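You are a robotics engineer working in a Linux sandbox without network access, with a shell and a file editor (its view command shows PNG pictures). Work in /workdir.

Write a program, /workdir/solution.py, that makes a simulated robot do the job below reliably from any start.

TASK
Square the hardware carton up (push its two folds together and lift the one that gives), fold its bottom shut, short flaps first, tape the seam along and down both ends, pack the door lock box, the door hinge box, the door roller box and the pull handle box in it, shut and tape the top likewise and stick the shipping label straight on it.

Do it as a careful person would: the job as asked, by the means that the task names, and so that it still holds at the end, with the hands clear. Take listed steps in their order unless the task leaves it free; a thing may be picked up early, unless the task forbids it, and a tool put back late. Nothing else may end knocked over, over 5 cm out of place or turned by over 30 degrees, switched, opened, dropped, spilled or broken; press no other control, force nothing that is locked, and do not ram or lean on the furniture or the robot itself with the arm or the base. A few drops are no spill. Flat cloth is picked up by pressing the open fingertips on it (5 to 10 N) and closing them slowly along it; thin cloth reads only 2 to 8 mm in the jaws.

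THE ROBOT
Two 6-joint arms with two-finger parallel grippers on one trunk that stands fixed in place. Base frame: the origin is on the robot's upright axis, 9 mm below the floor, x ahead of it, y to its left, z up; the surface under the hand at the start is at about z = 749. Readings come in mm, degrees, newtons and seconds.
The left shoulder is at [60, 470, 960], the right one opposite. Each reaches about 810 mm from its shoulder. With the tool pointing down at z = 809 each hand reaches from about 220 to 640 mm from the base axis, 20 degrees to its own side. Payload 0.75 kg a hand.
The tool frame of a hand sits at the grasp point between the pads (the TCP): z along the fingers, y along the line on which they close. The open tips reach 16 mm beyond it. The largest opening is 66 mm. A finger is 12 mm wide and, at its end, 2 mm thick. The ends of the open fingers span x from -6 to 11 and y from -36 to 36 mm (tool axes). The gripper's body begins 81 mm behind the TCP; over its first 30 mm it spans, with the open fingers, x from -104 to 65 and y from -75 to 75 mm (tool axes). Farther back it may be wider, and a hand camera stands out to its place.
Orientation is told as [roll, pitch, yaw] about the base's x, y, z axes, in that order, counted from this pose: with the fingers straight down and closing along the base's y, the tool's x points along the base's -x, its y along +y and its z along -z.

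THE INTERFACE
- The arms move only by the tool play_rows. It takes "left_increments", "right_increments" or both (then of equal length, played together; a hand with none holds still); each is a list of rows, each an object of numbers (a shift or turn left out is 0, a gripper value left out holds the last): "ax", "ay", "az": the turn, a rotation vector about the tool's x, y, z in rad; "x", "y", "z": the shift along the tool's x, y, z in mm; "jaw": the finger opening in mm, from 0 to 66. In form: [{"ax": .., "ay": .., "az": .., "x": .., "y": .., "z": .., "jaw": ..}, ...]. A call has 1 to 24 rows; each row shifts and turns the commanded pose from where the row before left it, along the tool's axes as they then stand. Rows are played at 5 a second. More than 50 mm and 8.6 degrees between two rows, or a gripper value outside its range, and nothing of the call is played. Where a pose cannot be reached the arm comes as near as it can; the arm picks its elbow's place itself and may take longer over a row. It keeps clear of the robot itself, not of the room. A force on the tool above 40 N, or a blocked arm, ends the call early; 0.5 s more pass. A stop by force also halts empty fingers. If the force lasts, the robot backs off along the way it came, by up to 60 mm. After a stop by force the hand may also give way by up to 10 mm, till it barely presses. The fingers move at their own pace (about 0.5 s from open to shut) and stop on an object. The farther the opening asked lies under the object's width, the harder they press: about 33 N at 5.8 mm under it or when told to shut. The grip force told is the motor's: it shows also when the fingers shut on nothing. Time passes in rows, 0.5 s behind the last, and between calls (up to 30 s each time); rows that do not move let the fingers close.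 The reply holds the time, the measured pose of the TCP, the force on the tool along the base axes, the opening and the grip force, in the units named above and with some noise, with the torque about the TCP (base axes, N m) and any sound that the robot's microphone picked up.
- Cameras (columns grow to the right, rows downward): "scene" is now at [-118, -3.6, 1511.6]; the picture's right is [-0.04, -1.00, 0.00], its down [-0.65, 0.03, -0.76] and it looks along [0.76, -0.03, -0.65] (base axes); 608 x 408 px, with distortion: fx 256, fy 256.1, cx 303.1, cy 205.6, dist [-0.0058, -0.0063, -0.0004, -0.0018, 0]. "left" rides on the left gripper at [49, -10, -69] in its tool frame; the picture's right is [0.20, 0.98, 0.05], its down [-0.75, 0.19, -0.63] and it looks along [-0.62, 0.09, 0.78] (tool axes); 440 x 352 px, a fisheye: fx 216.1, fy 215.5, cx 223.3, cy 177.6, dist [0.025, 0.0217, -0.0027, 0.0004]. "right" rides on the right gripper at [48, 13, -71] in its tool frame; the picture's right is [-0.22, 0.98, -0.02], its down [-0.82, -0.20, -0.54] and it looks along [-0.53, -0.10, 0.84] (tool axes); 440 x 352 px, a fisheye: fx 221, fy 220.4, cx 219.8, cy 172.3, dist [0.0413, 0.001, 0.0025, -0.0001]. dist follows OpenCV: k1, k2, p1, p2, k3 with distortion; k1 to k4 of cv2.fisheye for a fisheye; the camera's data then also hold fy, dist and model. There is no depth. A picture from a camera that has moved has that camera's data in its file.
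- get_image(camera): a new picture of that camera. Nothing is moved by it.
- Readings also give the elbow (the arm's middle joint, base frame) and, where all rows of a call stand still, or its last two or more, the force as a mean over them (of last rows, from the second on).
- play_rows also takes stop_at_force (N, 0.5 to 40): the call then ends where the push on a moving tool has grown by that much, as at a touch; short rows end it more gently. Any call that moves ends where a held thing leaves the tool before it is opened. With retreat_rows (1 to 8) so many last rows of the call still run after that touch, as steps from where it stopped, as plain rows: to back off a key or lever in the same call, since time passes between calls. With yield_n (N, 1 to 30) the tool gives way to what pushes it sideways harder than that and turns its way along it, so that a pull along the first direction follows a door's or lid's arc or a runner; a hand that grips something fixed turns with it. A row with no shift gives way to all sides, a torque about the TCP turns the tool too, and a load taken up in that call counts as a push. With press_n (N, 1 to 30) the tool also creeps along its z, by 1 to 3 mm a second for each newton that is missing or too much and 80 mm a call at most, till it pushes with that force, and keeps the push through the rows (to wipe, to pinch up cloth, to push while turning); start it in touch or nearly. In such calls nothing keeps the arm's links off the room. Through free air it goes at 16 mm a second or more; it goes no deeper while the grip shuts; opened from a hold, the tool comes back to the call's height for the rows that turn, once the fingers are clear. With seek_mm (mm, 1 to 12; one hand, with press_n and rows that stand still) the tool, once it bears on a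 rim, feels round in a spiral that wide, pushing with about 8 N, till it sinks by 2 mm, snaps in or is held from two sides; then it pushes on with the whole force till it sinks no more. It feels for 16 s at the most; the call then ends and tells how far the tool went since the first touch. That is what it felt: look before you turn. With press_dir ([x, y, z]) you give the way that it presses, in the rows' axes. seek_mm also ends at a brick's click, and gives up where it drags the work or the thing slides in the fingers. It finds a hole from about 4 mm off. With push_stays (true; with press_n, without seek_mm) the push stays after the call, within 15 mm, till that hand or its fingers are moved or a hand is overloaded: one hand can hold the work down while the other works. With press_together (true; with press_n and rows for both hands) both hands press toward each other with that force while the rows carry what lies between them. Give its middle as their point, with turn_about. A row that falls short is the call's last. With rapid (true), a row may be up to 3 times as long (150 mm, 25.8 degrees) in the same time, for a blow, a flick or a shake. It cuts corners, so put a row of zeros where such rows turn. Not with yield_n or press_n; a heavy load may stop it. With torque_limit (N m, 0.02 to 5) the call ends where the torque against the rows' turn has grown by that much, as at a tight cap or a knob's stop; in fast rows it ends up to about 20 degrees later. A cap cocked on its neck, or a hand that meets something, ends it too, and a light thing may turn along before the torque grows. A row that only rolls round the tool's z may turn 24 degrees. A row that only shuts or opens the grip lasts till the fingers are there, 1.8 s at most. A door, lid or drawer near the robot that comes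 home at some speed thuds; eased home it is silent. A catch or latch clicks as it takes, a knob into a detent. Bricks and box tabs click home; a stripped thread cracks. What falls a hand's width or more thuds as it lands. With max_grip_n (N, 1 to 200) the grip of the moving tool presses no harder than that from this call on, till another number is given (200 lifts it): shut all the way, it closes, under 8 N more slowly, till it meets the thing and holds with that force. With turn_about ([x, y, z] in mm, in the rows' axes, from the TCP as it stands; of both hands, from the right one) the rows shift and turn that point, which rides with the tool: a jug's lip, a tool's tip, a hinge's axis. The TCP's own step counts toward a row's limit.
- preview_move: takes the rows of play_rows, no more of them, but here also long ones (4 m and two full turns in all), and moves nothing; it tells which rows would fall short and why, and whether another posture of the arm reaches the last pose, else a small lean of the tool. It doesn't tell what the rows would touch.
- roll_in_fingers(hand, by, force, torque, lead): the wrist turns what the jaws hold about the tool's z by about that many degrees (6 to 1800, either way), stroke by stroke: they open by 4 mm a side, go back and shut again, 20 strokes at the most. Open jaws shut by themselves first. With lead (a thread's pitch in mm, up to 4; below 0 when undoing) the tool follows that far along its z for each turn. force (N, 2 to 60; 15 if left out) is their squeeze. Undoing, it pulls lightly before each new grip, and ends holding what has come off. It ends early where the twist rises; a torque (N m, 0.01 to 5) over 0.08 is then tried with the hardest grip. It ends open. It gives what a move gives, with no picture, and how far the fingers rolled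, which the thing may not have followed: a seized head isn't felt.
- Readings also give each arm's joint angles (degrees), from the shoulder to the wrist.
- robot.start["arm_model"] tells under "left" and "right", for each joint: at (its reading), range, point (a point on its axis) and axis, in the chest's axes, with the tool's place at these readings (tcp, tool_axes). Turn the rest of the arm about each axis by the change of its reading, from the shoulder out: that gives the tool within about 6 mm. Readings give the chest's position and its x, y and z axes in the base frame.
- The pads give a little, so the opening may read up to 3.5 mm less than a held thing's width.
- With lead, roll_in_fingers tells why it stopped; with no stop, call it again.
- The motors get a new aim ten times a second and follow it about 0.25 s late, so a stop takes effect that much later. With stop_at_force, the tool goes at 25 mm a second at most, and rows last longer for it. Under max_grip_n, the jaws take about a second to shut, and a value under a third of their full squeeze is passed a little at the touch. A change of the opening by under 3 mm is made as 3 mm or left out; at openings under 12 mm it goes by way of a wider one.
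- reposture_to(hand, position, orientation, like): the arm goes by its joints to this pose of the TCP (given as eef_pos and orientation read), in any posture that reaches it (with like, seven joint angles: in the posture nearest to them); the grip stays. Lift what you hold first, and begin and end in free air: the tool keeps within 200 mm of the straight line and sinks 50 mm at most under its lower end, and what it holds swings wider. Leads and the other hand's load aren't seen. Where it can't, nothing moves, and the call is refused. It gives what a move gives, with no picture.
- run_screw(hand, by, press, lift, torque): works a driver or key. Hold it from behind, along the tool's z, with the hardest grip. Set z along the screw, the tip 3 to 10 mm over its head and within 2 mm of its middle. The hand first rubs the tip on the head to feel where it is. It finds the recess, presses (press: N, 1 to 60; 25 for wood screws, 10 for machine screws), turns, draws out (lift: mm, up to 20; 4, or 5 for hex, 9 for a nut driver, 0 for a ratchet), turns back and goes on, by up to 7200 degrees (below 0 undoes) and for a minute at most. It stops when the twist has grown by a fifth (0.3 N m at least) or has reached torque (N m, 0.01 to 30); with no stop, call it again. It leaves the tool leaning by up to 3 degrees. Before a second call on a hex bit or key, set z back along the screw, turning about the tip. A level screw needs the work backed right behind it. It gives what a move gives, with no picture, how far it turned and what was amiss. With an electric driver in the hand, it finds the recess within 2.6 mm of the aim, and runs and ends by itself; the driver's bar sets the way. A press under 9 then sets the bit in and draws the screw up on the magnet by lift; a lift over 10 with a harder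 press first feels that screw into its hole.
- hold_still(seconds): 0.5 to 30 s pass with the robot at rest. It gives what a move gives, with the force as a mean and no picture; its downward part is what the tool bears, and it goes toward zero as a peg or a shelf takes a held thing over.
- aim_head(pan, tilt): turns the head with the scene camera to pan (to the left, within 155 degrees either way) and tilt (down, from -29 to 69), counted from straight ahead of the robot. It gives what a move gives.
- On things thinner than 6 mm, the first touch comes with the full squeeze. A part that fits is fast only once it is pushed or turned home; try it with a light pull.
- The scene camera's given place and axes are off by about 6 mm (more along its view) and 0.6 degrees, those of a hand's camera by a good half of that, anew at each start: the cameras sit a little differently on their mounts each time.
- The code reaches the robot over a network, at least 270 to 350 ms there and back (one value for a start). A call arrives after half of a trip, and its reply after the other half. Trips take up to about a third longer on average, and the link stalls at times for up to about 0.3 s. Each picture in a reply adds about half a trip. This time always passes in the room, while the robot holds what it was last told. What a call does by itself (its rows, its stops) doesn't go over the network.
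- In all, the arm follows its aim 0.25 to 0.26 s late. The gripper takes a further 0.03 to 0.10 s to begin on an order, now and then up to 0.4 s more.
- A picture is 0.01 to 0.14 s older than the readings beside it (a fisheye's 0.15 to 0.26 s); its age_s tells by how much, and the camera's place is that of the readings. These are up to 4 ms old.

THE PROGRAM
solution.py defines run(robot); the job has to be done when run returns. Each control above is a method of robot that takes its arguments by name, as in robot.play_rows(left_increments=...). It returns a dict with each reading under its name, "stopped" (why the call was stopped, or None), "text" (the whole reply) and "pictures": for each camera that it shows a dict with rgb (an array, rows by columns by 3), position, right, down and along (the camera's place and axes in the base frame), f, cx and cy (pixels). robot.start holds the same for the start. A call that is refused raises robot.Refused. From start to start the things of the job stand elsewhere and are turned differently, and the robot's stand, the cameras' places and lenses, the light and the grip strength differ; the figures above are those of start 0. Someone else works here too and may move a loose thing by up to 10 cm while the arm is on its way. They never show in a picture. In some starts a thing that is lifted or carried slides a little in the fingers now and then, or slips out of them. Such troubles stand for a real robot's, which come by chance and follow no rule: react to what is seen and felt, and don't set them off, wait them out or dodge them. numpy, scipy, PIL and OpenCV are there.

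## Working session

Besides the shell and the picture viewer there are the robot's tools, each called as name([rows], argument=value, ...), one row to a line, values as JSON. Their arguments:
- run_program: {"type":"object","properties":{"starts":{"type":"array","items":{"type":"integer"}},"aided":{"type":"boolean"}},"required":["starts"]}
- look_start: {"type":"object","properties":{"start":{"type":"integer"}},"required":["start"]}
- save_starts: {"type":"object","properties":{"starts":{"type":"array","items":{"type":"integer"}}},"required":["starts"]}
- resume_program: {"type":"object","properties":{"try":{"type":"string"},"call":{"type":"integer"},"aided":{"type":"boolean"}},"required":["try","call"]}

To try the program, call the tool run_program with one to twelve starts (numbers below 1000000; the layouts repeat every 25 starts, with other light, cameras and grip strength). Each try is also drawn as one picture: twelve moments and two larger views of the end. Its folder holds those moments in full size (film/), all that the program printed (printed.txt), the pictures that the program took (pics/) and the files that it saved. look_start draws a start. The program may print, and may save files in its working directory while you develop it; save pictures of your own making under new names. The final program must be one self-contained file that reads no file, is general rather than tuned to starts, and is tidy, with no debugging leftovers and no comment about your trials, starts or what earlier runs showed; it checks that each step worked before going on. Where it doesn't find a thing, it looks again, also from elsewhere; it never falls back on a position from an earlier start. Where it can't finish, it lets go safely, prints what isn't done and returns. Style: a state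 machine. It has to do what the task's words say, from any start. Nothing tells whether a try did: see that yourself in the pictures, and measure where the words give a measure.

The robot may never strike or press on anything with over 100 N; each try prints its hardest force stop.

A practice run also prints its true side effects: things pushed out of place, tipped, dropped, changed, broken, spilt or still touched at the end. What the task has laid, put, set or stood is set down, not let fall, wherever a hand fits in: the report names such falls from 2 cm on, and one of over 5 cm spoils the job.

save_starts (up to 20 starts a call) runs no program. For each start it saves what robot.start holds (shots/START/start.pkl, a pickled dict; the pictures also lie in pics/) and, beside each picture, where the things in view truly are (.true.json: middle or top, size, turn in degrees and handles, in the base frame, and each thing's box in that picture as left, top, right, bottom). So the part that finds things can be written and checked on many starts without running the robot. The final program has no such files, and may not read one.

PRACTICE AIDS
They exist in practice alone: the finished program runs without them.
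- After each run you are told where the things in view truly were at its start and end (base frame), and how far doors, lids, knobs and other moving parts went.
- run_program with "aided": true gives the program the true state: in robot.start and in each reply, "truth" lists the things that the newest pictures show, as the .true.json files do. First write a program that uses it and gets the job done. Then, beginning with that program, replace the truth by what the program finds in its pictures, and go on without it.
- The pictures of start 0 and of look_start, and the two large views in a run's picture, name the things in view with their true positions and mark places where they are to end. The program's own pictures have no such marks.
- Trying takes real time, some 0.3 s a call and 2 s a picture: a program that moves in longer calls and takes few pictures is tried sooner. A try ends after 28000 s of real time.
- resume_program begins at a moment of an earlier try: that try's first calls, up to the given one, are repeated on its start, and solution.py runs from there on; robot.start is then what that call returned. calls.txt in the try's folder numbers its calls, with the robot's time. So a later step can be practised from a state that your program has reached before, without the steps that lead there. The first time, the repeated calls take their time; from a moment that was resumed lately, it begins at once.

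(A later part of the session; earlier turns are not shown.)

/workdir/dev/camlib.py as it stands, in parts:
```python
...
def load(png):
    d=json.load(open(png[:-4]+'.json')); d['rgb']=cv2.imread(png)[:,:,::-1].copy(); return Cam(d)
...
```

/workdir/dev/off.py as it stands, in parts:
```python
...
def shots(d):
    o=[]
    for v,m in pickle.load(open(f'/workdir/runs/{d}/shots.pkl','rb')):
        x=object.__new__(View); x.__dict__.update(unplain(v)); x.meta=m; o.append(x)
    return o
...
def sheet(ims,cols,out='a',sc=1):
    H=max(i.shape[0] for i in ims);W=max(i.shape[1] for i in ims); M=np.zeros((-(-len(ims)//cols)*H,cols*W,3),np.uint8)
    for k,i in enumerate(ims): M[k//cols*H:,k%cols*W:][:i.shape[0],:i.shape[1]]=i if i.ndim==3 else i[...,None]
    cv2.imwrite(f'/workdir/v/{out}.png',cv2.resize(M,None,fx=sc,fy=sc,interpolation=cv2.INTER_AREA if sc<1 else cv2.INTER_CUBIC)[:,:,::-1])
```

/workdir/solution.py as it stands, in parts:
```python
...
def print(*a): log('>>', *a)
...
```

View /workdir/start0/pics/000_scene.png

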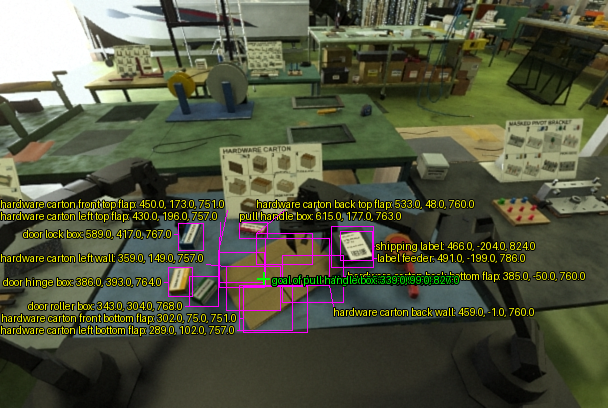

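```bash
cd /workdir && tail -32 runs/040_start7/solution.py; cat runs/040_start7/log.txt | cut -c1-260 | tail -40; cat dev/lay.py; python3 -c "
import json
for t in json.load(open('shots/7/pics/000_scene.true.json')) if isinstance(json.load(open('shots/7/pics/000_scene.true.json')),list) else json.load(open('shots/7/pics/000_scene.true.json')).values(): print(str(t)[:330])
" | grep -v flap | head -20
```

```text
    c,yaw,X,Y=standing(b); R=aim(yaw,50,180); p=c+X*x+UP*52
    b.play([{'right':(b.cmd['right'][0]+X*150,None)},{'left':tip(p+UP*70,R,66)},{'left':tip(p+UP*33,R,66)},{'left':tip(p+UP*15,R,50,-UP*10),'speed':30},{'left':tip(p,R,40,-UP*20),'speed':30}]); clog(b); b.pic('scene','left')
def ghold(phi,flip=1,gx=-49): return V(gx,-17,0)-ROLLER,frame([sn(phi),0,-cs(phi)],x=-flip*V(cs(phi),0,sn(phi)))
def gat(c,G,hold,jaw=None,F=None):
    if F is not None: F=np.r_[F,np.cross(-G@hold[0]/1000,F)]
    return (c+G@hold[0],G@hold[1],jaw,F)
def takegun(b,phi=36):
    H='right'; t=b.truth['red tape gun']; G=Rz(t['yaw']); c=V(*t['centre'])+G@ROLLER; hold=ghold(phi)
    s=[{H:gat(c+UP*120+G[:,0]*40,G,hold,60)},{H:gat(c+UP*60-G[:,0]*30,G,hold,60)},{H:gat(c-UP*2,G,hold,60),'speed':50},{H:gat(c-UP*2,G,hold,0),'n':5}]
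    b.start(s); b.play(s[:1]); b.pic(H); b.play(s[1:]); gun(b)
    b.load[H]=(4.3,hold[1].T@(V(25,0,0)-ROLLER-hold[0]))
    b.play([{H:gat(c+UP*200,G,hold)}],speed=80); gun(b); p,R=gunhold(b); log('hold',p+ROLLER,R[:,2]*10)
def seam(u,r=12.5,hx=108.6,hz=52.3):
    """roller centre (X,z) and inward normal at path length u from the right edge"""
    q=r*math.pi/2
    if u<=0: return hx+r,hz+u,0
    if u<q: a=90*u/q; return hx+r*cs(a),hz+r*sn(a),a
    if u<=q+2*hx: return hx-(u-q),hz+r,90
    if u<2*q+2*hx: a=90+90*(u-q-2*hx)/q; return -hx+r*cs(a),hz+r*sn(a),a
    return -hx-r,hz-(u-2*q-2*hx),180
def roll(cart,hold,u,beta,out=0,F=0,y=0):
    c,yaw,X,Y=cart; x,z,a=seam(u); n=X*cs(a)+UP*sn(a)
    return gat(c+X*x+UP*z+n*out+Y*y,gframe(yaw+90,beta),hold,None,-n*F)
def glog(b,cart):
    c,yaw,X,Y=cart; r,G=gunpose(b); d=r-c
    print(f"  R{'' if 'red tape gun' in b.seen else '?'} {d@X:.0f},{d@Y:.0f},{d[2]:.0f} b{math.degrees(math.asin(G[:,0]@X)):.0f} side{math.degrees(math.asin(G[2,2])):.0f} steer{math.degrees(math.asin(G[:,2]@X)):.0f}",file=LOG,end=''); news(b)
def main(b):
    H='right'; cart=standing(b); news(b); c,yaw,X,Y=cart; hold=ghold(41.5,1,-55); b.load[H]=(4.3,hold[1].T@(V(25,0,0)-ROLLER-hold[0]))
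    b.play([{H:gat(c+X*x+UP*z,gframe(yaw+90,be),hold)} for x,z,be in ((-155,30,0),(-150,85,-8),(0,90,-8),(200,90,-8))],speed=80); glog(b,cart); clog(b)
    b.pic('scene','left')
    b.repost('left',c-X*190-Y*70+UP*40,aim(yaw+45,10,180)); b.pic('left')
RESUME=b"\x80\x04\x95\xef\x14\x00\x00\x00\x00\x00\x00K_(}\x94(\x8c\x04left\x94\x8c\x16numpy._core.multiarray\x94\x8c\x0c_reconstruct\x94\x93\x94\x8c\x05numpy\x94\x8c\x07ndarray\x94\x93\x94K\x00\x85\x94C\x01b\x94\x87\x94R\x94(K\x01K\x03\x85\x94h\x05\x8c\x05dtype\x94\x93\x94\x8c\x02f8\x94\x89\x88\x87\x94R\x94(K\x03\x8c\x01<\x94NNNJ\xff\xff\xff\xffJ\xff\xff\xff\xffK\x00t\x94b\x89C\x188\xb4\x98\xb38\xd2q@\x8e;\x06\xcbM\x80g@\xbca\xbb\xcf\xcd\xa0\x8c@\x94t\x94bh\x04h\x07K\x00\x85\x94h\t\x87\x94R\x94(K\x01K\x03K\x03\x86\x94h\x11\x89CH\xdd\x8aH\x0f\x1b!\xc0?\xe9M\xbf\xd7\x84\xf3\xeb\xbf\xb9\\h!\x04\x19\xde?a(\xfd3\xf0\xef\xcc\xbf\xfd\xa0'\xd6\xd1(\xdf\xbf\x92\xcfpU\xb3\xff\xea\xbf\x15\xbfHG\xdd\xe8\xee?\xa1\xfe\x9do2\x0c\xa1<\x90\x06\x93\xc1}\x90\xd0\xbf\x94t\x94b\x86\x94\x8c\x05right\x94h\x04h\x07K\x00\x85\x94h\t\x87\x94R\x94(K\x01K\x03\x85\x94h\x11\x89C\x18\x1cdoS[\xfct@S^>^\xc7\xb8V@$\xcee\x81;\xf0\x90@\x94t\x94bh\x04h\x07K\x00\x85\x94h\t\x87\x94R\x94(K\x01K\x03K\x03\x86\x94h\x11\x89CH\t\xb3\x02\x85\r6\xe3?\xec\xed\x18\xb7 \xdd\xd4?\xa3:\xc98s^\xe7?\xe0:\xc1Wl\xa2\xd2?]lnP\xfe\x10\xee\xbf\xf6\xac\xe4\x13g\x0c\xc7?\xdej\xdb\xab\xd5\xd5\xe7?lW<\x9b`\xc2\xba?ah\xd2\x80r\x16\xe5\xbf\x94t\x94b\x86\x94u}\x94(h\x01h\x1ch\x1dh\x04h\x07K\x00\x85\x94h\t\x87\x94R\x94(K\x01K\x03\x85\x94h\x0e\x8c\x02f8\x94\x89\x88\x87\x94R\x94(K\x03h\x12NNNJ\xff\xff\xff\xffJ\xff\xff\xff\xffK\x00t\x94b\x89C\x18\xa5\xebd\xe2;\xdat@\xdan\xa6\xea\xc1#V@$\xe7a2\xa7>\x91@\x94t\x94bh\x04h\x07K\x00\x85\x94h\t\x87\x94R\x94(K\x01K\x03K\x03\x86\x94h2\x89CH\xe5\xdb\x13\xfaM\xd6\xe2?\xa0\x93Hk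,\xd5\xd4?D\xabs|\xa5\xad\xe7?\xdd\xae9\xa6\x10\xfb\xd0?\xd0\xe2jCp(\xee\xbfu\xf5\x11\x16\xac\x0c\xca?\xae\xe4-\xc7eo\xe8?\xcb\xfc\xb2]:\x97\xb3?\x13\x9a\xe2Y9\x84\xe4\xbf\x94t\x94b\x86\x94u}\x94(h\x01h\x04h\x07K\x00\x85\x94h\t\x87\x94R\x94(K\x01K\x06\x85\x94h\x11\x89C0\xcd\xcc\xcc\xcc\xcc\x8cD@\x9a\x99\x99\x99\x99\x99\x13@\x9a\x99\x99\x99\x99\xb9c@\xcd\xcc\xcc\xcc\xcc\x9cc@333333M@ffffff\x1c@\x94t\x94bh\x1dh\x04h\x07K\x00\x85\x94h\t\x87\x94R\x94(K\x01K\x06\x85\x94h2\x89C0\xe0\xb4\x90no\x06S@\x1fx\xec\xeb\xc54F@p+~\x03@\x83=@\x8c\xc7$^\r-E\xc0M\xa9\xf5\xf7\xd4HT@(\xa5\x1c\x82%\x13`\xc0\x94t\x94bu}\x94(h\x01h\x04h\x07K\x00\x85\x94h\t\x87\x94R\x94(K\x01K\x06\x85\x94h\x11\x89C0\x00\x00\x00\x00\x00\x00\x00\x00\x00\x00\x00\x00\x00\x00\x00\x00\x00\x00\x00\x00\x00\x00\x00\x00\x00\x00\x00\x00\x00\x00\x00\x00\x00\x00\x00\x00\x00\x00\x00\x00\x00\x00\x00\x00\x00\x00\x00\x00\x94t\x94bh\x1dh\x04h\x07K\x00\x85\x94h\t\x87\x94R\x94(K\x01K\x06\x85\x94h2\x89C0\x00\x00\x00\x00\x00\x00\xf0?\x00\x14\t \xda.\xe5\xbf\x00\x00\x00\x00\x00\x00\xf0?\x00\x00\x00\x00\x00\x00\xf0\xbf\x00\x00\x00\x00\x00\x00\xf0\xbf\x00\x00\x00\x00\x00\x00\xf0?\x94t\x94bu}\x94(h\x01h\x04h\x07K\x00\x85\x94h\t\x87\x94R\x94(K\x01K\x06\x85\x94h\x11\x89C0\x00\x00\x00\x00\x00\x00\x00\x00\x00\x00\x00\x00\x00\x00\x00\x00\x00\x00\x00\x00\x00\x00\x00\x00\x00\x00\x00\x00\x00\x00\x00\x00\x00\x00\x00\x00\x00\x00\x00\x00\x00\x00\x00\x00\x00\x00\x00\x00\x94t\x94bh\x1dh\x04h\x07K\x00\x85\x94h\t\x87\x94R\x94(K\x01K\x06\x85\x94h\x11\x89C0\x00\x00\x00\x00\x00\x00\x00\x00\x00\x00\x00\x00\x00\x00\x00\x00\x00\x00\x00\x00\x00\x00\x00\x00\x00\x00\x00\x00\x00\x00\x00\x00\x00\x00\x00\x00\x00\x00\x00\x00\x00\x00\x00\x00\x00\x00\x00\x00\x94t\x94bu}\x94(\x8c\x0fhardware carton\x94}\x94(\x8c\x04name\x94\x8c\x0fhardware carton\x94\x8c\x06centre\x94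]\x94(G@s\x00\x00\x00\x00\x00\x00G\xc0O\x80\x00\x00\x00\x00\x00G@\x8b`\x00\x00\x00\x00\x00e\x8c\x04size\x94]\x94(G@j@\x00\x00\x00\x00\x00G@Y@\x00\x00\x00\x00\x00G@\x10\x00\x00\x00\x00\x00\x00e\x8c\x03yaw\x94G\xc0Q\x80\x00\x00\x00\x00\x00\x8c\x04tilt\x94KZ\x8c\nfoot_top_z\x94]\x94(G@\x89\xd0\x00\x00\x00\x00\x00G@\x8c\xf8\x00\x00\x00\x00\x00eu\x8c\rdoor lock box\x94}\x94(hg\x8c\rdoor lock box\x94hi]\x94(G@\x85\xa8\x00\x00\x00\x00\x00G@n\x00\x00\x00\x00\x00\x00G@\x88\x08\x00\x00\x00\x00\x00ehk]\x94(G@]\x80\x00\x00\x00\x00\x00G@K\x80\x00\x00\x00\x00\x00G@C\x00\x00\x00\x00\x00\x00ehmG@f \x00\x00\x00\x00\x00hnK\x00ho]\x94(G@\x87p\x00\x00\x00\x00\x00G@\x88\xa0\x00\x00\x00\x00\x00eu\x8c\x06inside\x94}\x94(hg\x8c\x16hardware carton inside\x94\x8c\x03top\x94]\x94(G@w\x80\x00\x00\x00\x00\x00G\xc0B\x80\x00\x00\x00\x00\x00G@\x8c\xc8\x00\x00\x00\x00\x00ehk]\x94(G@h\xc0\x00\x00\x00\x00\x00G@a@\x00\x00\x00\x00\x00ehmG\xc0Q\x80\x00\x00\x00\x00\x00u\x8c\x0edoor hinge box\x94}\x94(hg\x8c\x0edoor hinge box\x94hi]\x94(G@\x82\x00\x00\x00\x00\x00\x00G@n \x00\x00\x00\x00\x00G@\x87\xe8\x00\x00\x00\x00\x00ehk]\x94(G@V\xc0\x00\x00\x00\x00\x00G@J\x80\x00\x00\x00\x00\x00G@@\x00\x00\x00\x00\x00\x00ehmG@T@\x00\x00\x00\x00\x00hnK\x00ho]\x94(G@\x87p\x00\x00\x00\x00\x00G@\x88h\x00\x00\x00\x00\x00eu\x8c\x0fdoor roller box\x94}\x94(hg\x8c\x0fdoor roller box\x94hi]\x94(G@u\x90\x00\x00\x00\x00\x00G@q\x80\x00\x00\x00\x00\x00G@\x88\x10\x00\x00\x00\x00\x00ehk]\x94(G@S\x80\x00\x00\x00\x00\x00G@H\x80\x00\x00\x00\x00\x00G@D\x00\x00\x00\x00\x00\x00ehmG\xc0Z\x00\x00\x00\x00\x00\x00hnK\x00ho]\x94(G@\x87p\x00\x00\x00\x00\x00G@\x88\xb0\x00\x00\x00\x00\x00eu\x8c\x0fpull handle box\x94}\x94(hg\x8c\x0fpull handle box\x94hi]\x94(G@~ \x00\x00\x00\x00\x00G@r\xf0\x00\x00\x00\x00\x00G@\x87\xe0\x00\x00\x00\x00\x00ehk]\x94(G@[\x80\x00\x00\x00\x00\x00G@F\x00\x00\x00\x00\x00\x00G@>\x00\x00\x00\x00\x00\x00ehmG@]\x00\x00\x00\x00\x00\x00hnK\x00ho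]\x94(G@\x87p\x00\x00\x00\x00\x00G@\x88X\x00\x00\x00\x00\x00eu\x8c\x0eshipping label\x94}\x94(hg\x8c\x0eshipping label\x94hi]\x94(G@\x83\xf8\x00\x00\x00\x00\x00G\xc0t\xb0\x00\x00\x00\x00\x00G@\x89\xc8\x00\x00\x00\x00\x00ehk]\x94(G@S\x00\x00\x00\x00\x00\x00G@\\\x80\x00\x00\x00\x00\x00G\x00\x00\x00\x00\x00\x00\x00\x00ehmG\xc0V\x00\x00\x00\x00\x00\x00hnK\x00ho]\x94(G@\x89\xc0\x00\x00\x00\x00\x00G@\x89\xc8\x00\x00\x00\x00\x00eu\x8c\x10back bottom flap\x94}\x94(hg\x8c hardware carton back bottom flap\x94hi]\x94(G@y\xe0\x00\x00\x00\x00\x00G\xc0;\x00\x00\x00\x00\x00\x00G@\x8c\xf8\x00\x00\x00\x00\x00e\x8c\x07handles\x94]\x94]\x94(G@x\xd0\x00\x00\x00\x00\x00G\xc0Q@\x00\x00\x00\x00\x00G@\x8c\xf0\x00\x00\x00\x00\x00ea\x8c\x05moves\x94\x8c\x05turns\x94\x8c\x04axis\x94]\x94(G?\xd5\xc2\x8f\\(\xf5\xc3G\xbf\xee\x14z\xe1G\xae\x14G\x00\x00\x00\x00\x00\x00\x00\x00e\x8c\x05pivot\x94]\x94(G@| \x00\x00\x00\x00\x00G\xc0,\x00\x00\x00\x00\x00\x00G@\x8c\xf8\x00\x00\x00\x00\x00e\x8c\x03now\x94G@V\x9333333\x8c\tshut_open\x94]\x94(G@V\x80\x00\x00\x00\x00\x00G\x00\x00\x00\x00\x00\x00\x00\x00eu\x8c\x11front bottom flap\x94}\x94(hg\x8c!hardware carton front bottom flap\x94hi]\x94(G@u@\x00\x00\x00\x00\x00G\xc0I\x00\x00\x00\x00\x00\x00G@\x8c\xf8\x00\x00\x00\x00\x00eh\x99]\x94]\x94(G@v@\x00\x00\x00\x00\x00G\xc0 \x00\x00\x00\x00\x00\x00G@\x8c\xf0\x00\x00\x00\x00\x00eah\x9c\x8c\x05turns\x94h\x9e]\x94(G\xbf\xd5\xc2\x8f\\(\xf5\xc3G?\xee\x14z\xe1G\xae\x14G\x00\x00\x00\x00\x00\x00\x00\x00eh\xa0]\x94(G@s\x00\x00\x00\x00\x00\x00G\xc0O\x80\x00\x00\x00\x00\x00G@\x8c\xf8\x00\x00\x00\x00\x00eh\xa2G@V\x9333333h\xa3]\x94(G@V\x80\x00\x00\x00\x00\x00G\x00\x00\x00\x00\x00\x00\x00\x00eu\x8c\x10left bottom flap\x94}\x94(hg\x8c hardware carton left bottom flap\x94hi]\x94(G@v\x00\x00\x00\x00\x00\x00G@:\x00\x00\x00\x00\x00\x00G@\x8c\xd8\x00\x00\x00\x00\x00eh\x99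]\x94]\x94(G@x\x10\x00\x00\x00\x00\x00G@\x14\x00\x00\x00\x00\x00\x00G@\x8c\xd8\x00\x00\x00\x00\x00eah\x9c\x8c\x05turns\x94h\x9e]\x94(G?\xeeffffffG?\xd3\xd7\n=p\xa3\xd7G\x00\x00\x00\x00\x00\x00\x00\x00eh\xa0]\x94(G@uP\x00\x00\x00\x00\x00G@O\x00\x00\x00\x00\x00\x00G@\x8c\xd8\x00\x00\x00\x00\x00eh\xa2G@V\x86fffffh\xa3]\x94(G@V\x80\x00\x00\x00\x00\x00G\x00\x00\x00\x00\x00\x00\x00\x00eu\x8c\tleft wall\x94}\x94(hg\x8c\x19hardware carton left wall\x94hi]\x94(G@uP\x00\x00\x00\x00\x00G@O\x00\x00\x00\x00\x00\x00G@\x8b`\x00\x00\x00\x00\x00eh\x9c\x8c\x05turns\x94h\x9e]\x94(G\x00\x00\x00\x00\x00\x00\x00\x00G\x00\x00\x00\x00\x00\x00\x00\x00G?\xf0\x00\x00\x00\x00\x00\x00eh\xa0]\x94(G@y\xc0\x00\x00\x00\x00\x00G@U\x00\x00\x00\x00\x00\x00G@\x8b`\x00\x00\x00\x00\x00eh\xa2G@V\x1333333h\xa3]\x94(G@V\x80\x00\x00\x00\x00\x00G\x00\x00\x00\x00\x00\x00\x00\x00eu\x8c\tback wall\x94}\x94(hg\x8c\x19hardware carton back wall\x94hi]\x94(G@| \x00\x00\x00\x00\x00G\xc0,\x00\x00\x00\x00\x00\x00G@\x8b`\x00\x00\x00\x00\x00eh\x9c\x8c\x05turns\x94h\x9e]\x94(G\x00\x00\x00\x00\x00\x00\x00\x00G\x00\x00\x00\x00\x00\x00\x00\x00G?\xf0\x00\x00\x00\x00\x00\x00eh\xa0]\x94(G@~@\x00\x00\x00\x00\x00G\xc0\\\x80\x00\x00\x00\x00\x00G@\x8b`\x00\x00\x00\x00\x00eh\xa2G@V\xec\xcc\xcc\xcc\xcc\xcdh\xa3]\x94(G@V\x80\x00\x00\x00\x00\x00G\x00\x00\x00\x00\x00\x00\x00\x00eu\x8c\rleft top flap\x94}\x94(hg\x8c\x1dhardware carton left top flap\x94hi]\x94(G@uP\x00\x00\x00\x00\x00G@O\x00\x00\x00\x00\x00\x00G@\x88\xb8\x00\x00\x00\x00\x00eh\x99]\x94]\x94(G@uP\x00\x00\x00\x00\x00G@O\x00\x00\x00\x00\x00\x00G@\x87\xc8\x00\x00\x00\x00\x00eah\x9c\x8c\x05turns\x94h\x9e]\x94(G\xbf\xeeffffffG\xbf\xd3\xd7\n=p\xa3\xd7G\x00\x00\x00\x00\x00\x00\x00\x00eh\xa0]\x94(G@uP\x00\x00\x00\x00\x00G@O\x00\x00\x00\x00\x00\x00G@\x89\xe8\x00\x00\x00\x00\x00eh\xa2G\x80\x00\x00\x00\x00\x00\x00\x00h\xa3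]\x94(G@V\x80\x00\x00\x00\x00\x00G\x00\x00\x00\x00\x00\x00\x00\x00eu\x8c\rback top flap\x94}\x94(\x8c\x04name\x94\x8c\x1dhardware carton back top flap\x94\x8c\x06centre\x94]\x94(G@{\xc0\x00\x00\x00\x00\x00G\xc0\x14\x00\x00\x00\x00\x00\x00G@\x88\x98\x00\x00\x00\x00\x00e\x8c\x07handles\x94]\x94]\x94(G@{\xb0\x00\x00\x00\x00\x00G\xc0\x14\x00\x00\x00\x00\x00\x00G@\x87\xa8\x00\x00\x00\x00\x00ea\x8c\x05moves\x94\x8c\x05turns\x94\x8c\x04axis\x94]\x94(G\xbf\xd4z\xe1G\xae\x14{G?\xeeffffffG\x00\x00\x00\x00\x00\x00\x00\x00e\x8c\x05pivot\x94]\x94(G@{\xc0\x00\x00\x00\x00\x00G\xc0\x10\x00\x00\x00\x00\x00\x00G@\x89\xc8\x00\x00\x00\x00\x00e\x8c\x03now\x94G?\xd3333333\x8c\tshut_open\x94]\x94(G@V\x80\x00\x00\x00\x00\x00G\x00\x00\x00\x00\x00\x00\x00\x00eu\x8c\x0efront top flap\x94}\x94(hg\x8c\x1ehardware carton front top flap\x94hi]\x94(G@s\x00\x00\x00\x00\x00\x00G\xc0O\x80\x00\x00\x00\x00\x00G@\x88\x98\x00\x00\x00\x00\x00eh\x99]\x94]\x94(G@s\x00\x00\x00\x00\x00\x00G\xc0O\x00\x00\x00\x00\x00\x00G@\x87\xa8\x00\x00\x00\x00\x00eah\x9c\x8c\x05turns\x94h\x9e]\x94(G?\xd5\xc2\x8f\\(\xf5\xc3G\xbf\xee\x14z\xe1G\xae\x14G\x00\x00\x00\x00\x00\x00\x00\x00eh\xa0]\x94(G@s\x00\x00\x00\x00\x00\x00G\xc0O\x80\x00\x00\x00\x00\x00G@\x89\xc8\x00\x00\x00\x00\x00eh\xa2G?\xc9\x99\x99\x99\x99\x99\x9ah\xa3]\x94(G@V\x80\x00\x00\x00\x00\x00G\x00\x00\x00\x00\x00\x00\x00\x00eu\x8c\x0clabel feeder\x94}\x94(\x8c\x04name\x94\x8c\x0clabel feeder\x94\x8c\x06centre\x94]\x94(G@\x84\xc8\x00\x00\x00\x00\x00G\xc0t\xa0\x00\x00\x00\x00\x00G@\x88\x98\x00\x00\x00\x00\x00e\x8c\x04size\x94]\x94(G@^\x00\x00\x00\x00\x00\x00G@]\x80\x00\x00\x00\x00\x00G@R\xc0\x00\x00\x00\x00\x00e\x8c\x03yaw\x94G\xc0V\x00\x00\x00\x00\x00\x00\x8c\x04tilt\x94K\x00\x8c\nfoot_top_z\x94]\x94(G@\x87p\x00\x00\x00\x00\x00G@\x89\xc8\x00\x00\x00\x00\x00eu\x8c\x07leaflet\x94}\x94(\x8c\x04name\x94\x8c\x07leaflet\x94\x8c\x06centre\x94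]\x94(G@\x8b8\x00\x00\x00\x00\x00G\xc0`\xc0\x00\x00\x00\x00\x00G@\x8b\x90\x00\x00\x00\x00\x00e\x8c\x04size\x94]\x94(G@z@\x00\x00\x00\x00\x00G@h \x00\x00\x00\x00\x00G@p\x90\x00\x00\x00\x00\x00e\x8c\x03yaw\x94G\xc0U@\x00\x00\x00\x00\x00\x8c\x04tilt\x94K\x00\x8c\nfoot_top_z\x94]\x94(G@\x87p\x00\x00\x00\x00\x00G@\x8f\xb8\x00\x00\x00\x00\x00eu\x8c\x11right bottom flap\x94}\x94(hg\x8c!hardware carton right bottom flap\x94hi]\x94(G@y\x10\x00\x00\x00\x00\x00G\xc0Y\xc0\x00\x00\x00\x00\x00G@\x8c\xd8\x00\x00\x00\x00\x00eh\x99]\x94]\x94(G@w\x10\x00\x00\x00\x00\x00G\xc0T\x80\x00\x00\x00\x00\x00G@\x8c\xd8\x00\x00\x00\x00\x00eah\x9c\x8c\x05turns\x94h\x9e]\x94(G\xbf\xeeffffffG\xbf\xd3\xd7\n=p\xa3\xd7G\x00\x00\x00\x00\x00\x00\x00\x00eh\xa0]\x94(G@y\xd0\x00\x00\x00\x00\x00G\xc0a`\x00\x00\x00\x00\x00G@\x8c\xd8\x00\x00\x00\x00\x00eh\xa2G@V\x80\x00\x00\x00\x00\x00h\xa3]\x94(G@V\x80\x00\x00\x00\x00\x00G\x00\x00\x00\x00\x00\x00\x00\x00eu\x8c\nright wall\x94}\x94(\x8c\x04name\x94\x8c\x1ahardware carton right wall\x94\x8c\x06centre\x94]\x94(G@yP\x00\x00\x00\x00\x00G\xc0_\xc0\x00\x00\x00\x00\x00G@\x8b`\x00\x00\x00\x00\x00e\x8c\x05moves\x94\x8c\x05turns\x94\x8c\x04axis\x94]\x94(G\x00\x00\x00\x00\x00\x00\x00\x00G\x00\x00\x00\x00\x00\x00\x00\x00G?\xf0\x00\x00\x00\x00\x00\x00e\x8c\x05pivot\x94]\x94(G@t\xd0\x00\x00\x00\x00\x00G\xc0b\x80\x00\x00\x00\x00\x00G@\x8b`\x00\x00\x00\x00\x00e\x8c\x03now\x94G@V\x1333333\x8c\tshut_open\x94]\x94(G@V\x80\x00\x00\x00\x00\x00G\x00\x00\x00\x00\x00\x00\x00\x00eu\x8c\x0eright top flap\x94}\x94(\x8c\x04name\x94\x8c\x1ehardware carton right top flap\x94\x8c\x06centre\x94]\x94(G@yP\x00\x00\x00\x00\x00G\xc0_@\x00\x00\x00\x00\x00G@\x88\xb8\x00\x00\x00\x00\x00e\x8c\x07handles\x94]\x94]\x94(G@yP\x00\x00\x00\x00\x00G\xc0_@\x00\x00\x00\x00\x00G@\x87\xc8\x00\x00\x00\x00\x00ea\x8c\x05moves\x94\x8c\x05turns\x94\x8c\x04axis\x94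]\x94(G?\xeeffffffG?\xd3333333G\x00\x00\x00\x00\x00\x00\x00\x00e\x8c\x05pivot\x94]\x94(G@yP\x00\x00\x00\x00\x00G\xc0_@\x00\x00\x00\x00\x00G@\x89\xe8\x00\x00\x00\x00\x00e\x8c\x03now\x94G\x00\x00\x00\x00\x00\x00\x00\x00\x8c\tshut_open\x94]\x94(G@V\x80\x00\x00\x00\x00\x00G\x00\x00\x00\x00\x00\x00\x00\x00eu\x8c\x0cred tape gun\x94}\x94(hg\x8c\x0cred tape gun\x94hi]\x94(G@u@\x00\x00\x00\x00\x00G@Q\xc0\x00\x00\x00\x00\x00G@\x90\x10\x00\x00\x00\x00\x00ehk]\x94(G@s0\x00\x00\x00\x00\x00G@_@\x00\x00\x00\x00\x00G@M\x00\x00\x00\x00\x00\x00ehmG\xc0X\x80\x00\x00\x00\x00\x00hnKXho]\x94(G@\x8b0\x00\x00\x00\x00\x00G@\x92\x84\x00\x00\x00\x00\x00eh\x99]\x94]\x94(G@u\x00\x00\x00\x00\x00\x00G@W@\x00\x00\x00\x00\x00G@\x91\x80\x00\x00\x00\x00\x00eauut\x94\x86\x94."

 #97  |r 469,-282,1154 e3,1,-1 P-6,-3,6 g21.8  R 192,5,85 b-11 side-0 steer0   C [378. -43. 876.] y-70 bb=90 fb=90 lb=90 rb=90 bt=1 lw=88 [pic98s] [pic99l]
import sys,glob,math; sys.path.insert(0,'dev')
from camlib import *
ims=[]
for s in range(20):
    T={}
    for f in glob.glob(f'shots/{s}/pics/*.true.json'):
        for t in json.load(open(f))['things']: T[t['name']]=t
    z=[t['foot_top_z'][0] for k,t in T.items() if k.endswith(' box')][0]
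    c=load(f'shots/{s}/pics/000_scene.png'); k=3.3
    YY,XX=np.meshgrid(np.arange(560,-680,-k),np.arange(880,140,-k))
    uv=c.proj(np.c_[XX.ravel(),YY.ravel(),np.full(XX.size,z+10)]).reshape(XX.shape+(2,)).astype(np.float32)
    im=cv2.remap(np.ascontiguousarray(c.rgb[:,:,::-1]),uv,None,cv2.INTER_LINEAR); im=(255*(im/255.)**.7).astype(np.uint8)
    px=lambda p:(int((560-p[1])/k),int((880-p[0])/k))
    if 'label feeder' not in T and 'shipping label' in T:
        t=T['shipping label']; a=math.radians(t['yaw']+90); T['label feeder']=dict(centre=np.array(t['centre'])+[26*math.cos(a),26*math.sin(a),0],size=[120,118,75],yaw=t['yaw'])
    for n,t in T.items():
        if n.endswith(' box') or n=='label feeder': cv2.polylines(im,[np.array([px(p) for p in corners(t)[[0,2,6,4]]])],True,(255,255,255),1)
    for x in range(200,900,100):
        for y in range(-600,600,100): cv2.circle(im,px((x,y)),2 if (y==0 or x==500) else 1,(0,255,255),-1)
    cv2.putText(im,str(s),(3,14),0,.5,(0,255,255),1); ims.append(im)
cv2.imwrite('v/b.png',np.vstack([np.hstack(ims[i:i+4]) for i in range(0,20,4)]))
0.0
[{'name': 'hardware carton', 'centre': [399.0, 17.0, 751.0], 'size': [210.0, 101.0, 4.0], 'yaw': -87.0, 'tilt': 0, 'foot_top_z': [750.0, 753.0]}, {'name': 'door lock box', 'centre': [693.0, 240.0, 769.0], 'size': [118.0, 55.0, 38.0], 'yaw': 177.0, 'tilt': 0, 'foot_top_z': [750.0, 788.0], 'box': [147, 166, 168, 197]}, {'name': 'h
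```

View /workdir/v/b.png

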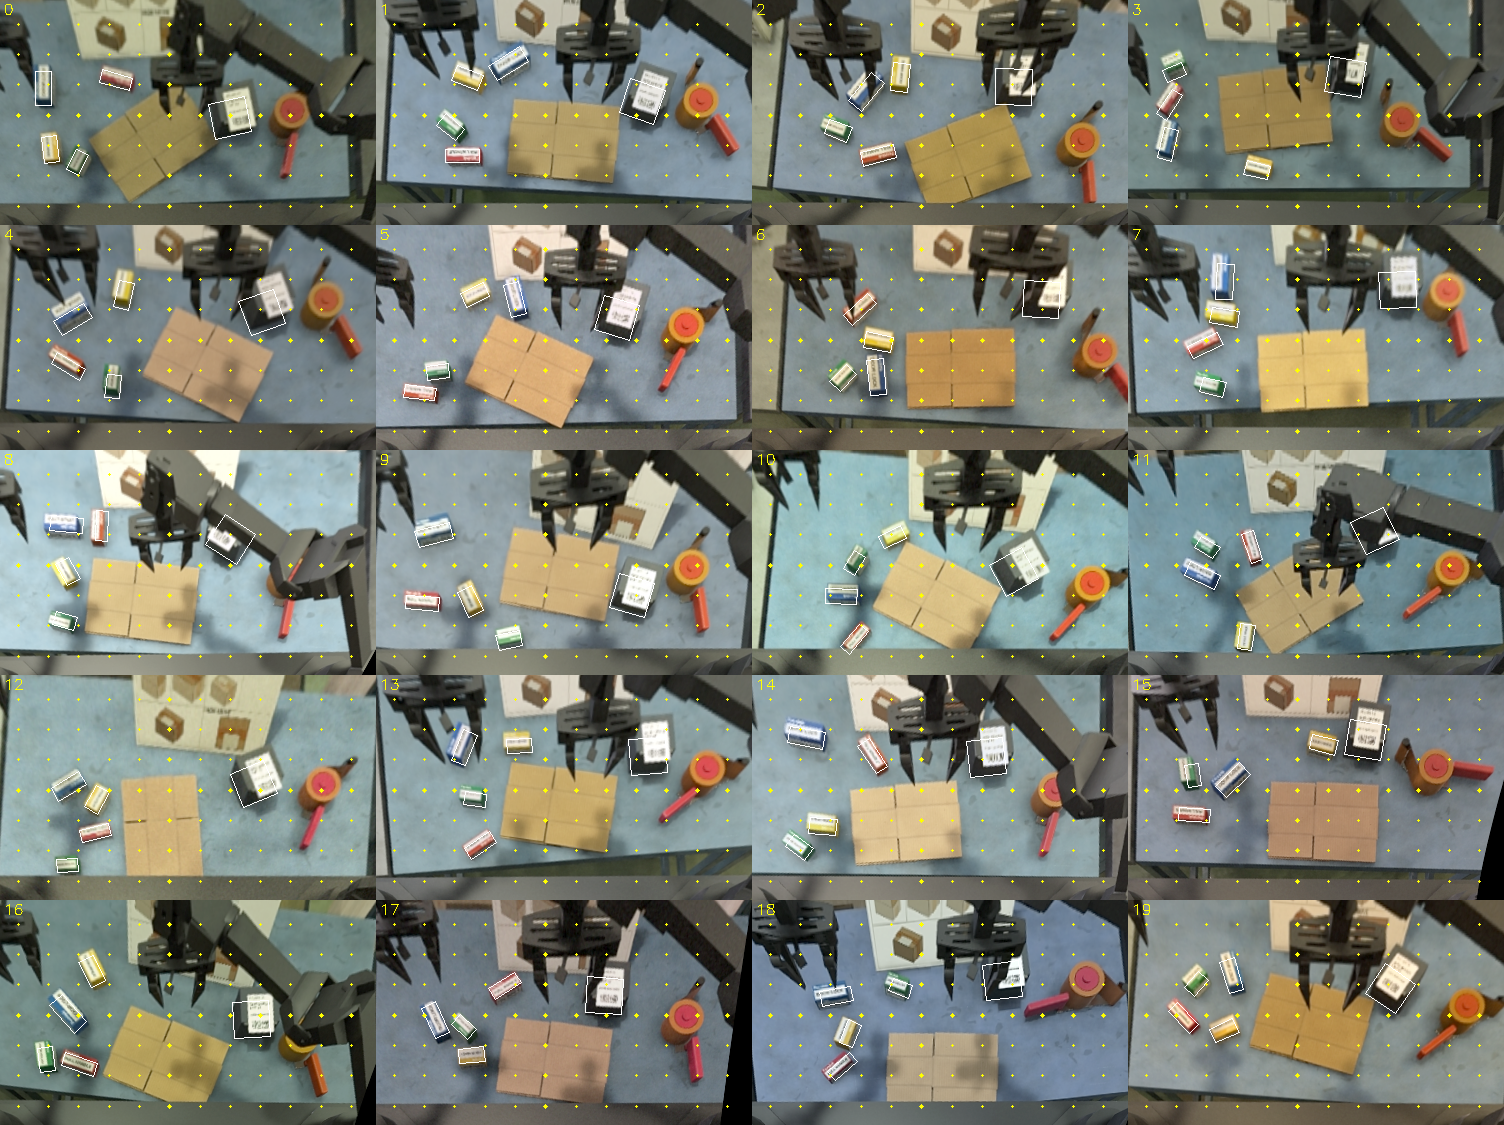

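```bash
cd /workdir && for r in 037 038 039; do echo "--- $r"; awk '/^def main/{p=1} /^RESUME/{p=0} p' runs/${r}_start7/solution.py | cut -c1-330; cut -c1-150 runs/${r}_start7/log.txt | tail -32; done; python3 -c "
import json
d=json.load(open('shots/7/pics/000_scene.true.json'))
for t in d['things']:
  if any(k in t['name'] for k in ('gun','label','back top','back wall')): print(t)
"
```

```text
--- 037
def main(b):
    H='right'; cart=standing(b); news(b); hold=ghold(41.5,1,-55); hold[0][1]-=4; be=0; c,yaw,X,Y=cart
    def go(pts,be=0,**k):
        b.play([{H:gat(c+X*x+UP*z+Y*3,gframe(yaw+90,be),hold,None,X*fx+UP*fz)} for x,z,fx,fz in pts],speed=25,**k); glog(b,cart); clog(b)
    go([(121,58,-4,5)]); go([(118,68,-4,5),(100,68,-3,3)]); b.pic('scene')
    go([(90,65,-3,-4),(55,65,-3,-5)]); b.pic('scene','left')
    p,R=b.cmd['left']; b.play([{'left':(p+UP*25,R)}],speed=25); clog(b); b.wait(3); clog(b); b.pic('scene')
    b.play([{'left':(p+UP*60-X*130,aim(yaw,30,180))}]); clog(b); b.pic('scene','left')

 #75  |r 417,-154,1136 e-5,14,6 P-2,1,1 g23.4 <<heard: rip>>  R 107,6,64 b-0 side-1 steer0   C [370. -25. 876.] y-71 bb=90 fb=90 lb=90 rb=90 lw=88 rw=
 #76  |r 406,-134,1140 e-10,15,0 P-2,-2,5 g21.8  R 63,-5,72 b-6 side1 steer0   C [370. -25. 876.] y-71 bb=90 fb=90 lb=90 rb=90 lw=88 rw=88 [pic77s]
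 #78  |r 392,-95,1134 e-9,11,-3 P0,1,-3 g21.8 <<heard: rip, rip>>  R 27,-8,65 b-5 side2 steer0   C [370. -25. 876.] y-71 bb=90 fb=90 lb=90 rb=90 lw=88
 #81  |l 358,1,963 e-2,0,-2 P0,1,3 g39.8   C [369. -24. 876.] y-71 bb=90 fb=90 lb=90 rb=90 lw=88 rw=88   C [369. -24. 876.] y-71 bb=90 fb=90 lb=90 rb=
 #84  |l 320,124,1000 e1,0,0 P-1,2,3 g39.8   C [369. -24. 876.] y-71 bb=90 fb=90 lb=90 rb=90 lw=88 rw=88 [pic85s] [pic86l]
--- 038
def main(b):
    H='right'; cart=standing(b); news(b); hold=ghold(41.5,1,-55); hold[0][1]-=4; be=0; c,yaw,X,Y=cart
    def go(pts,be=0,**k):
        b.play([{H:gat(c+X*(x+8)+UP*z+Y*6,gframe(yaw+90,be),hold,None,X*fx+UP*fz)} for x,z,fx,fz in pts],speed=30,**k); glog(b,cart); clog(b)
    b.repost('left',c-X*230-Y*10+UP*40,aim(yaw+10,15,180))
    go([(20,65,0,-6),(-50,65,0,-6)]); go([(-105,65,0,-6)]); b.pic('scene','left')
    go([(-125,58,0,0),(-138,40,0,0)],4); b.pic('left')
    go([(-138,10,0,0)],6); b.pic('left')
    go([(-138,-15,0,0)],8); b.pic('scene','left')
    go([(-128,-15,1,0)],8); b.pic('left')
    go([(-140,-40,0,0)],8); b.pic('scene','left')

 #88  |r 376,-16,1137 e4,-5,0 P-1,1,-5 g21.8 <<heard: rip, rip>>  R -42,5,65 b-2 side2 steer-1   C [370. -23. 876.] y-71 bb=90 fb=90 lb=90 rb=90 lw=88
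 #89  |r 355,38,1135 e1,-2,-2 P0,0,-5 g21.8 <<heard: rip>>  R -100,1,64 b-2 side2 steer-0   C [365. -18. 879.] y-71 up[  0.6 -10.    0.3] bb=90 fb=90 
 #92  |r 339,85,1107 e1,1,-7 P-1,-1,6 g21.8 <<heard: rip>>  R -136,1,33 b2 side2 steer-0   C [374. -28. 876.] y-71 bb=90 fb=90 lb=90 rb=90 lw=88 [pic9
 #94  |r 331,94,1082 e-5,4,-2 P-1,-3,3 g21.8 <<heard: snap>>  R -144,-2,9 b3 side2 steer0   C [376. -36. 876.] y-70 bb=90 fb=90 lb=90 rb=90 lw=88 [pic
 #96  |r 332,98,1056 e-1,1,-4 P-2,-3,5 g21.8  R -138,-0,-19 b6 side2 steer-0   C [386. -72. 876.] y-70 bb=90 fb=90 lb=90 rb=90 lw=88 [pic97s] [pic98l]
 #99  |r 344,85,1043 e8,-3,-17 P-2,-3,7 g21.8  R -114,2,-32 b8 side4 steer-1   C [ 396. -101.  876.] y-72 bb=90 fb=90 lb=90 rb=90 bt=1 lw=88 [pic100l]
 #101  |r 332,98,1024 e-1,-2,-11 P-1,-2,6 g21.8  R -134,-2,-52 b7 side3 steer-0   C [ 396. -103.  876.] y-73 bb=90 fb=90 lb=90 rb=90 bt=1 lw=88 [pic10
--- 039
def main(b):
    H='right'; cart=standing(b); news(b); c,yaw,X,Y=cart
    p,R=b.cmd[H]; b.play([{H:(p-X*25+UP*10,R)},{H:(p-X*25+UP*60,R)},{H:(p+X*60+UP*85,R)},{H:(p+X*400+UP*85,R)}],speed=60); glog(b,cart); clog(b)
    b.pic('scene','left')
    b.repost('left',c-X*190-Y*70+UP*40,aim(yaw+45,10,180)); b.pic('left')
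    for k in b.seen: log(k,end='') if 0 else None
    log(b.seen)

 #96 right far |r 332,101,1067 e-57,155,-102 P39,49,-18 g21.8 <<right hand out of reach, approached as far as the arm can: row 2 (row 2: the arm is st
{'name': 'shipping label', 'centre': [639.0, -331.0, 825.0], 'size': [76.0, 114.0, 0.0], 'yaw': -88.0, 'tilt': 0, 'foot_top_z': [824.0, 825.0], 'box': [295, 141, 324, 163]}
{'name': 'hardware carton back wall', 'centre': [406.0, -132.0, 760.0], 'moves': 'turns', 'axis': [-1.0, -0.05, 0.0], 'pivot': [411.0, -237.0, 759.0], 'now': 178.0, 'shut_open': [90.0, 0.0], 'box': [239, 202, 310, 241]}
{'name': 'hardware carton back top flap', 'centre': [494.0, -128.0, 760.0], 'handles': [[524.0, -127.0, 760.0]], 'moves': 'turns', 'axis': [-0.05, 1.0, 0.0], 'pivot': [456.0, -130.0, 760.0], 'now': 0.0, 'shut_open': [90.0, 0.0], 'box': [235, 187, 297, 216]}
```

```bash
cd /workdir && for r in $(grep -l "roll(cart\|roll(C" runs/*/solution.py | cut -d/ -f2); do if awk '/^def main/{p=1} /^RESUME/{p=0} p' runs/$r/solution.py | grep -q "roll(\|takegun"; then echo "--- $r"; grep -o "R?\? -\?[0-9]*,-\?[0-9]*,-\?[0-9]* b-\?[0-9]*\|heard: [a-z, ]*\|hold.*side -\?[0-9]*" runs/$r/log.txt | tr '\n' ';' | cut -c1-700; echo; fi; done; ls runs/04*_start7/pics | head -80 | tr '\n' ' '
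```

```text
--- 032_start7

--- 033_start7

--- 035_start7
R 158,1,8 b-4;

--- 036_start7
R 130,-7,1 b0;heard: rip;R 122,-4,1 b4;heard: rip;R 120,-4,14 b4;heard: rip;R 120,-3,36 b4;R 121,-7,35 b5;heard: rip;R 121,-4,31 b13;

--- 052_start7

runs/040_start7/pics: 130_left.json 130_left.png 133_scene.json 133_scene.png 134_left.json 134_left.png  runs/041_start7/pics: 123_scene.json 123_scene.png 125_scene.json 125_scene.png 128_scene.json 128_scene.png 131_scene.json 131_scene.png 132_left.json 132_left.png  runs/042_start7/pics: 037_scene.json 037_scene.png 038_left.json 038_left.png 041_scene.json 041_scene.png 047_scene.json 047_scene.png 050_scene.json 050_scene.png 051_left.json 051_left.png 052_right.json 052_right.png  runs/043_start7/pics: 040_left.json 040_left.png 041_right.json 041_right.png 044_right.json 044_right.png  runs/044_start7/pics: 039_scene.json 039_scene.png 040_right.json 040_right.png 044_scene.json 044_scene.png 045_left.json 045_left.png 053_scene.json 053_scene.png 057_scene.json 057_scene.png 058_left.json 058_left.png 059_right.json 059_right.png  runs/045_start7/pics: 042_scene.json 042_scene.png 047_scene.json 047_scene.png 048_left.json 048_left.png 049_right.json 049_right.png  runs/046_start7/pics: 043_right.json 043_right.png 045_right.json 045_right.png 047_right.json 047_right.png 049_right.json 
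```

```bash
cd /workdir && cat > dev/q.py <<'E'
exec(open('/workdir/dev/off.py').read())
fs=sorted(glob.glob('runs/038_start7/pics/*_scene.png'))[:2]+sorted(glob.glob('runs/037_start7/pics/*_scene.png'))[:1]
ims=[cv2.imread(f)[90:340,180:400,::-1] for f in fs]
v=shots('057_start15')[9]
ims.append(v.rgb[::-1,::-1][100:350,200:420])
sheet([(255*(i/255.)**.7).astype(np.uint8) for i in ims],4,sc=1.6)
E
python3 dev/q.py; grep -h "hold" runs/052_start7/log.txt | cut -c1-200
```

```text
(no output)
```

View /workdir/v/a.png

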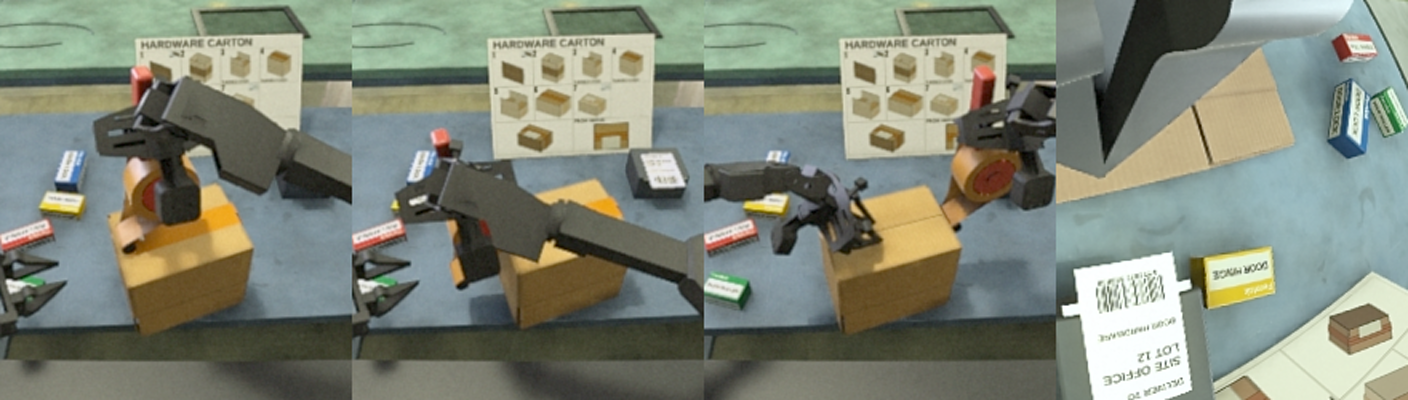

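```bash
cd /workdir && for r in runs/00[3-9]_* runs/01[0-6]_*; do echo "--- $r $(awk '/^def main/{p=1} /^RESUME/{p=0} p' $r/solution.py | wc -l)"; cat $r/log.txt $r/printed.txt 2>/dev/null | grep -o "l[a-z ]*w[a-z]*[=: ']*-\?[0-9.]\+" | grep -o "[-0-9.]*$" | uniq | tr '\n' ' ' | cut -c1-150; echo; done
```

```text
--- runs/003_start0 0

--- runs/004_start0 27

--- runs/005_start7 23
2 

--- runs/006_start7 19
2 

--- runs/007_start7 25
2 

--- runs/008_start5 25

--- runs/008_start7 25

--- runs/009_start7 15
2 

--- runs/010_start7 22
2 

--- runs/011_start7 20
2 

--- runs/012_start7 21
2 3 7 10 2 

--- runs/013_start7 24
2 4 7 13 19 30 45 61 74 88 84 79 69 60 45 

--- runs/014_start7 17
91 19 89 41 103 41 118 56 133 75 

--- runs/015_start7 13
133 74 133 89 133 90 134 91 134 91 133 91 

--- runs/016_start5 10
```

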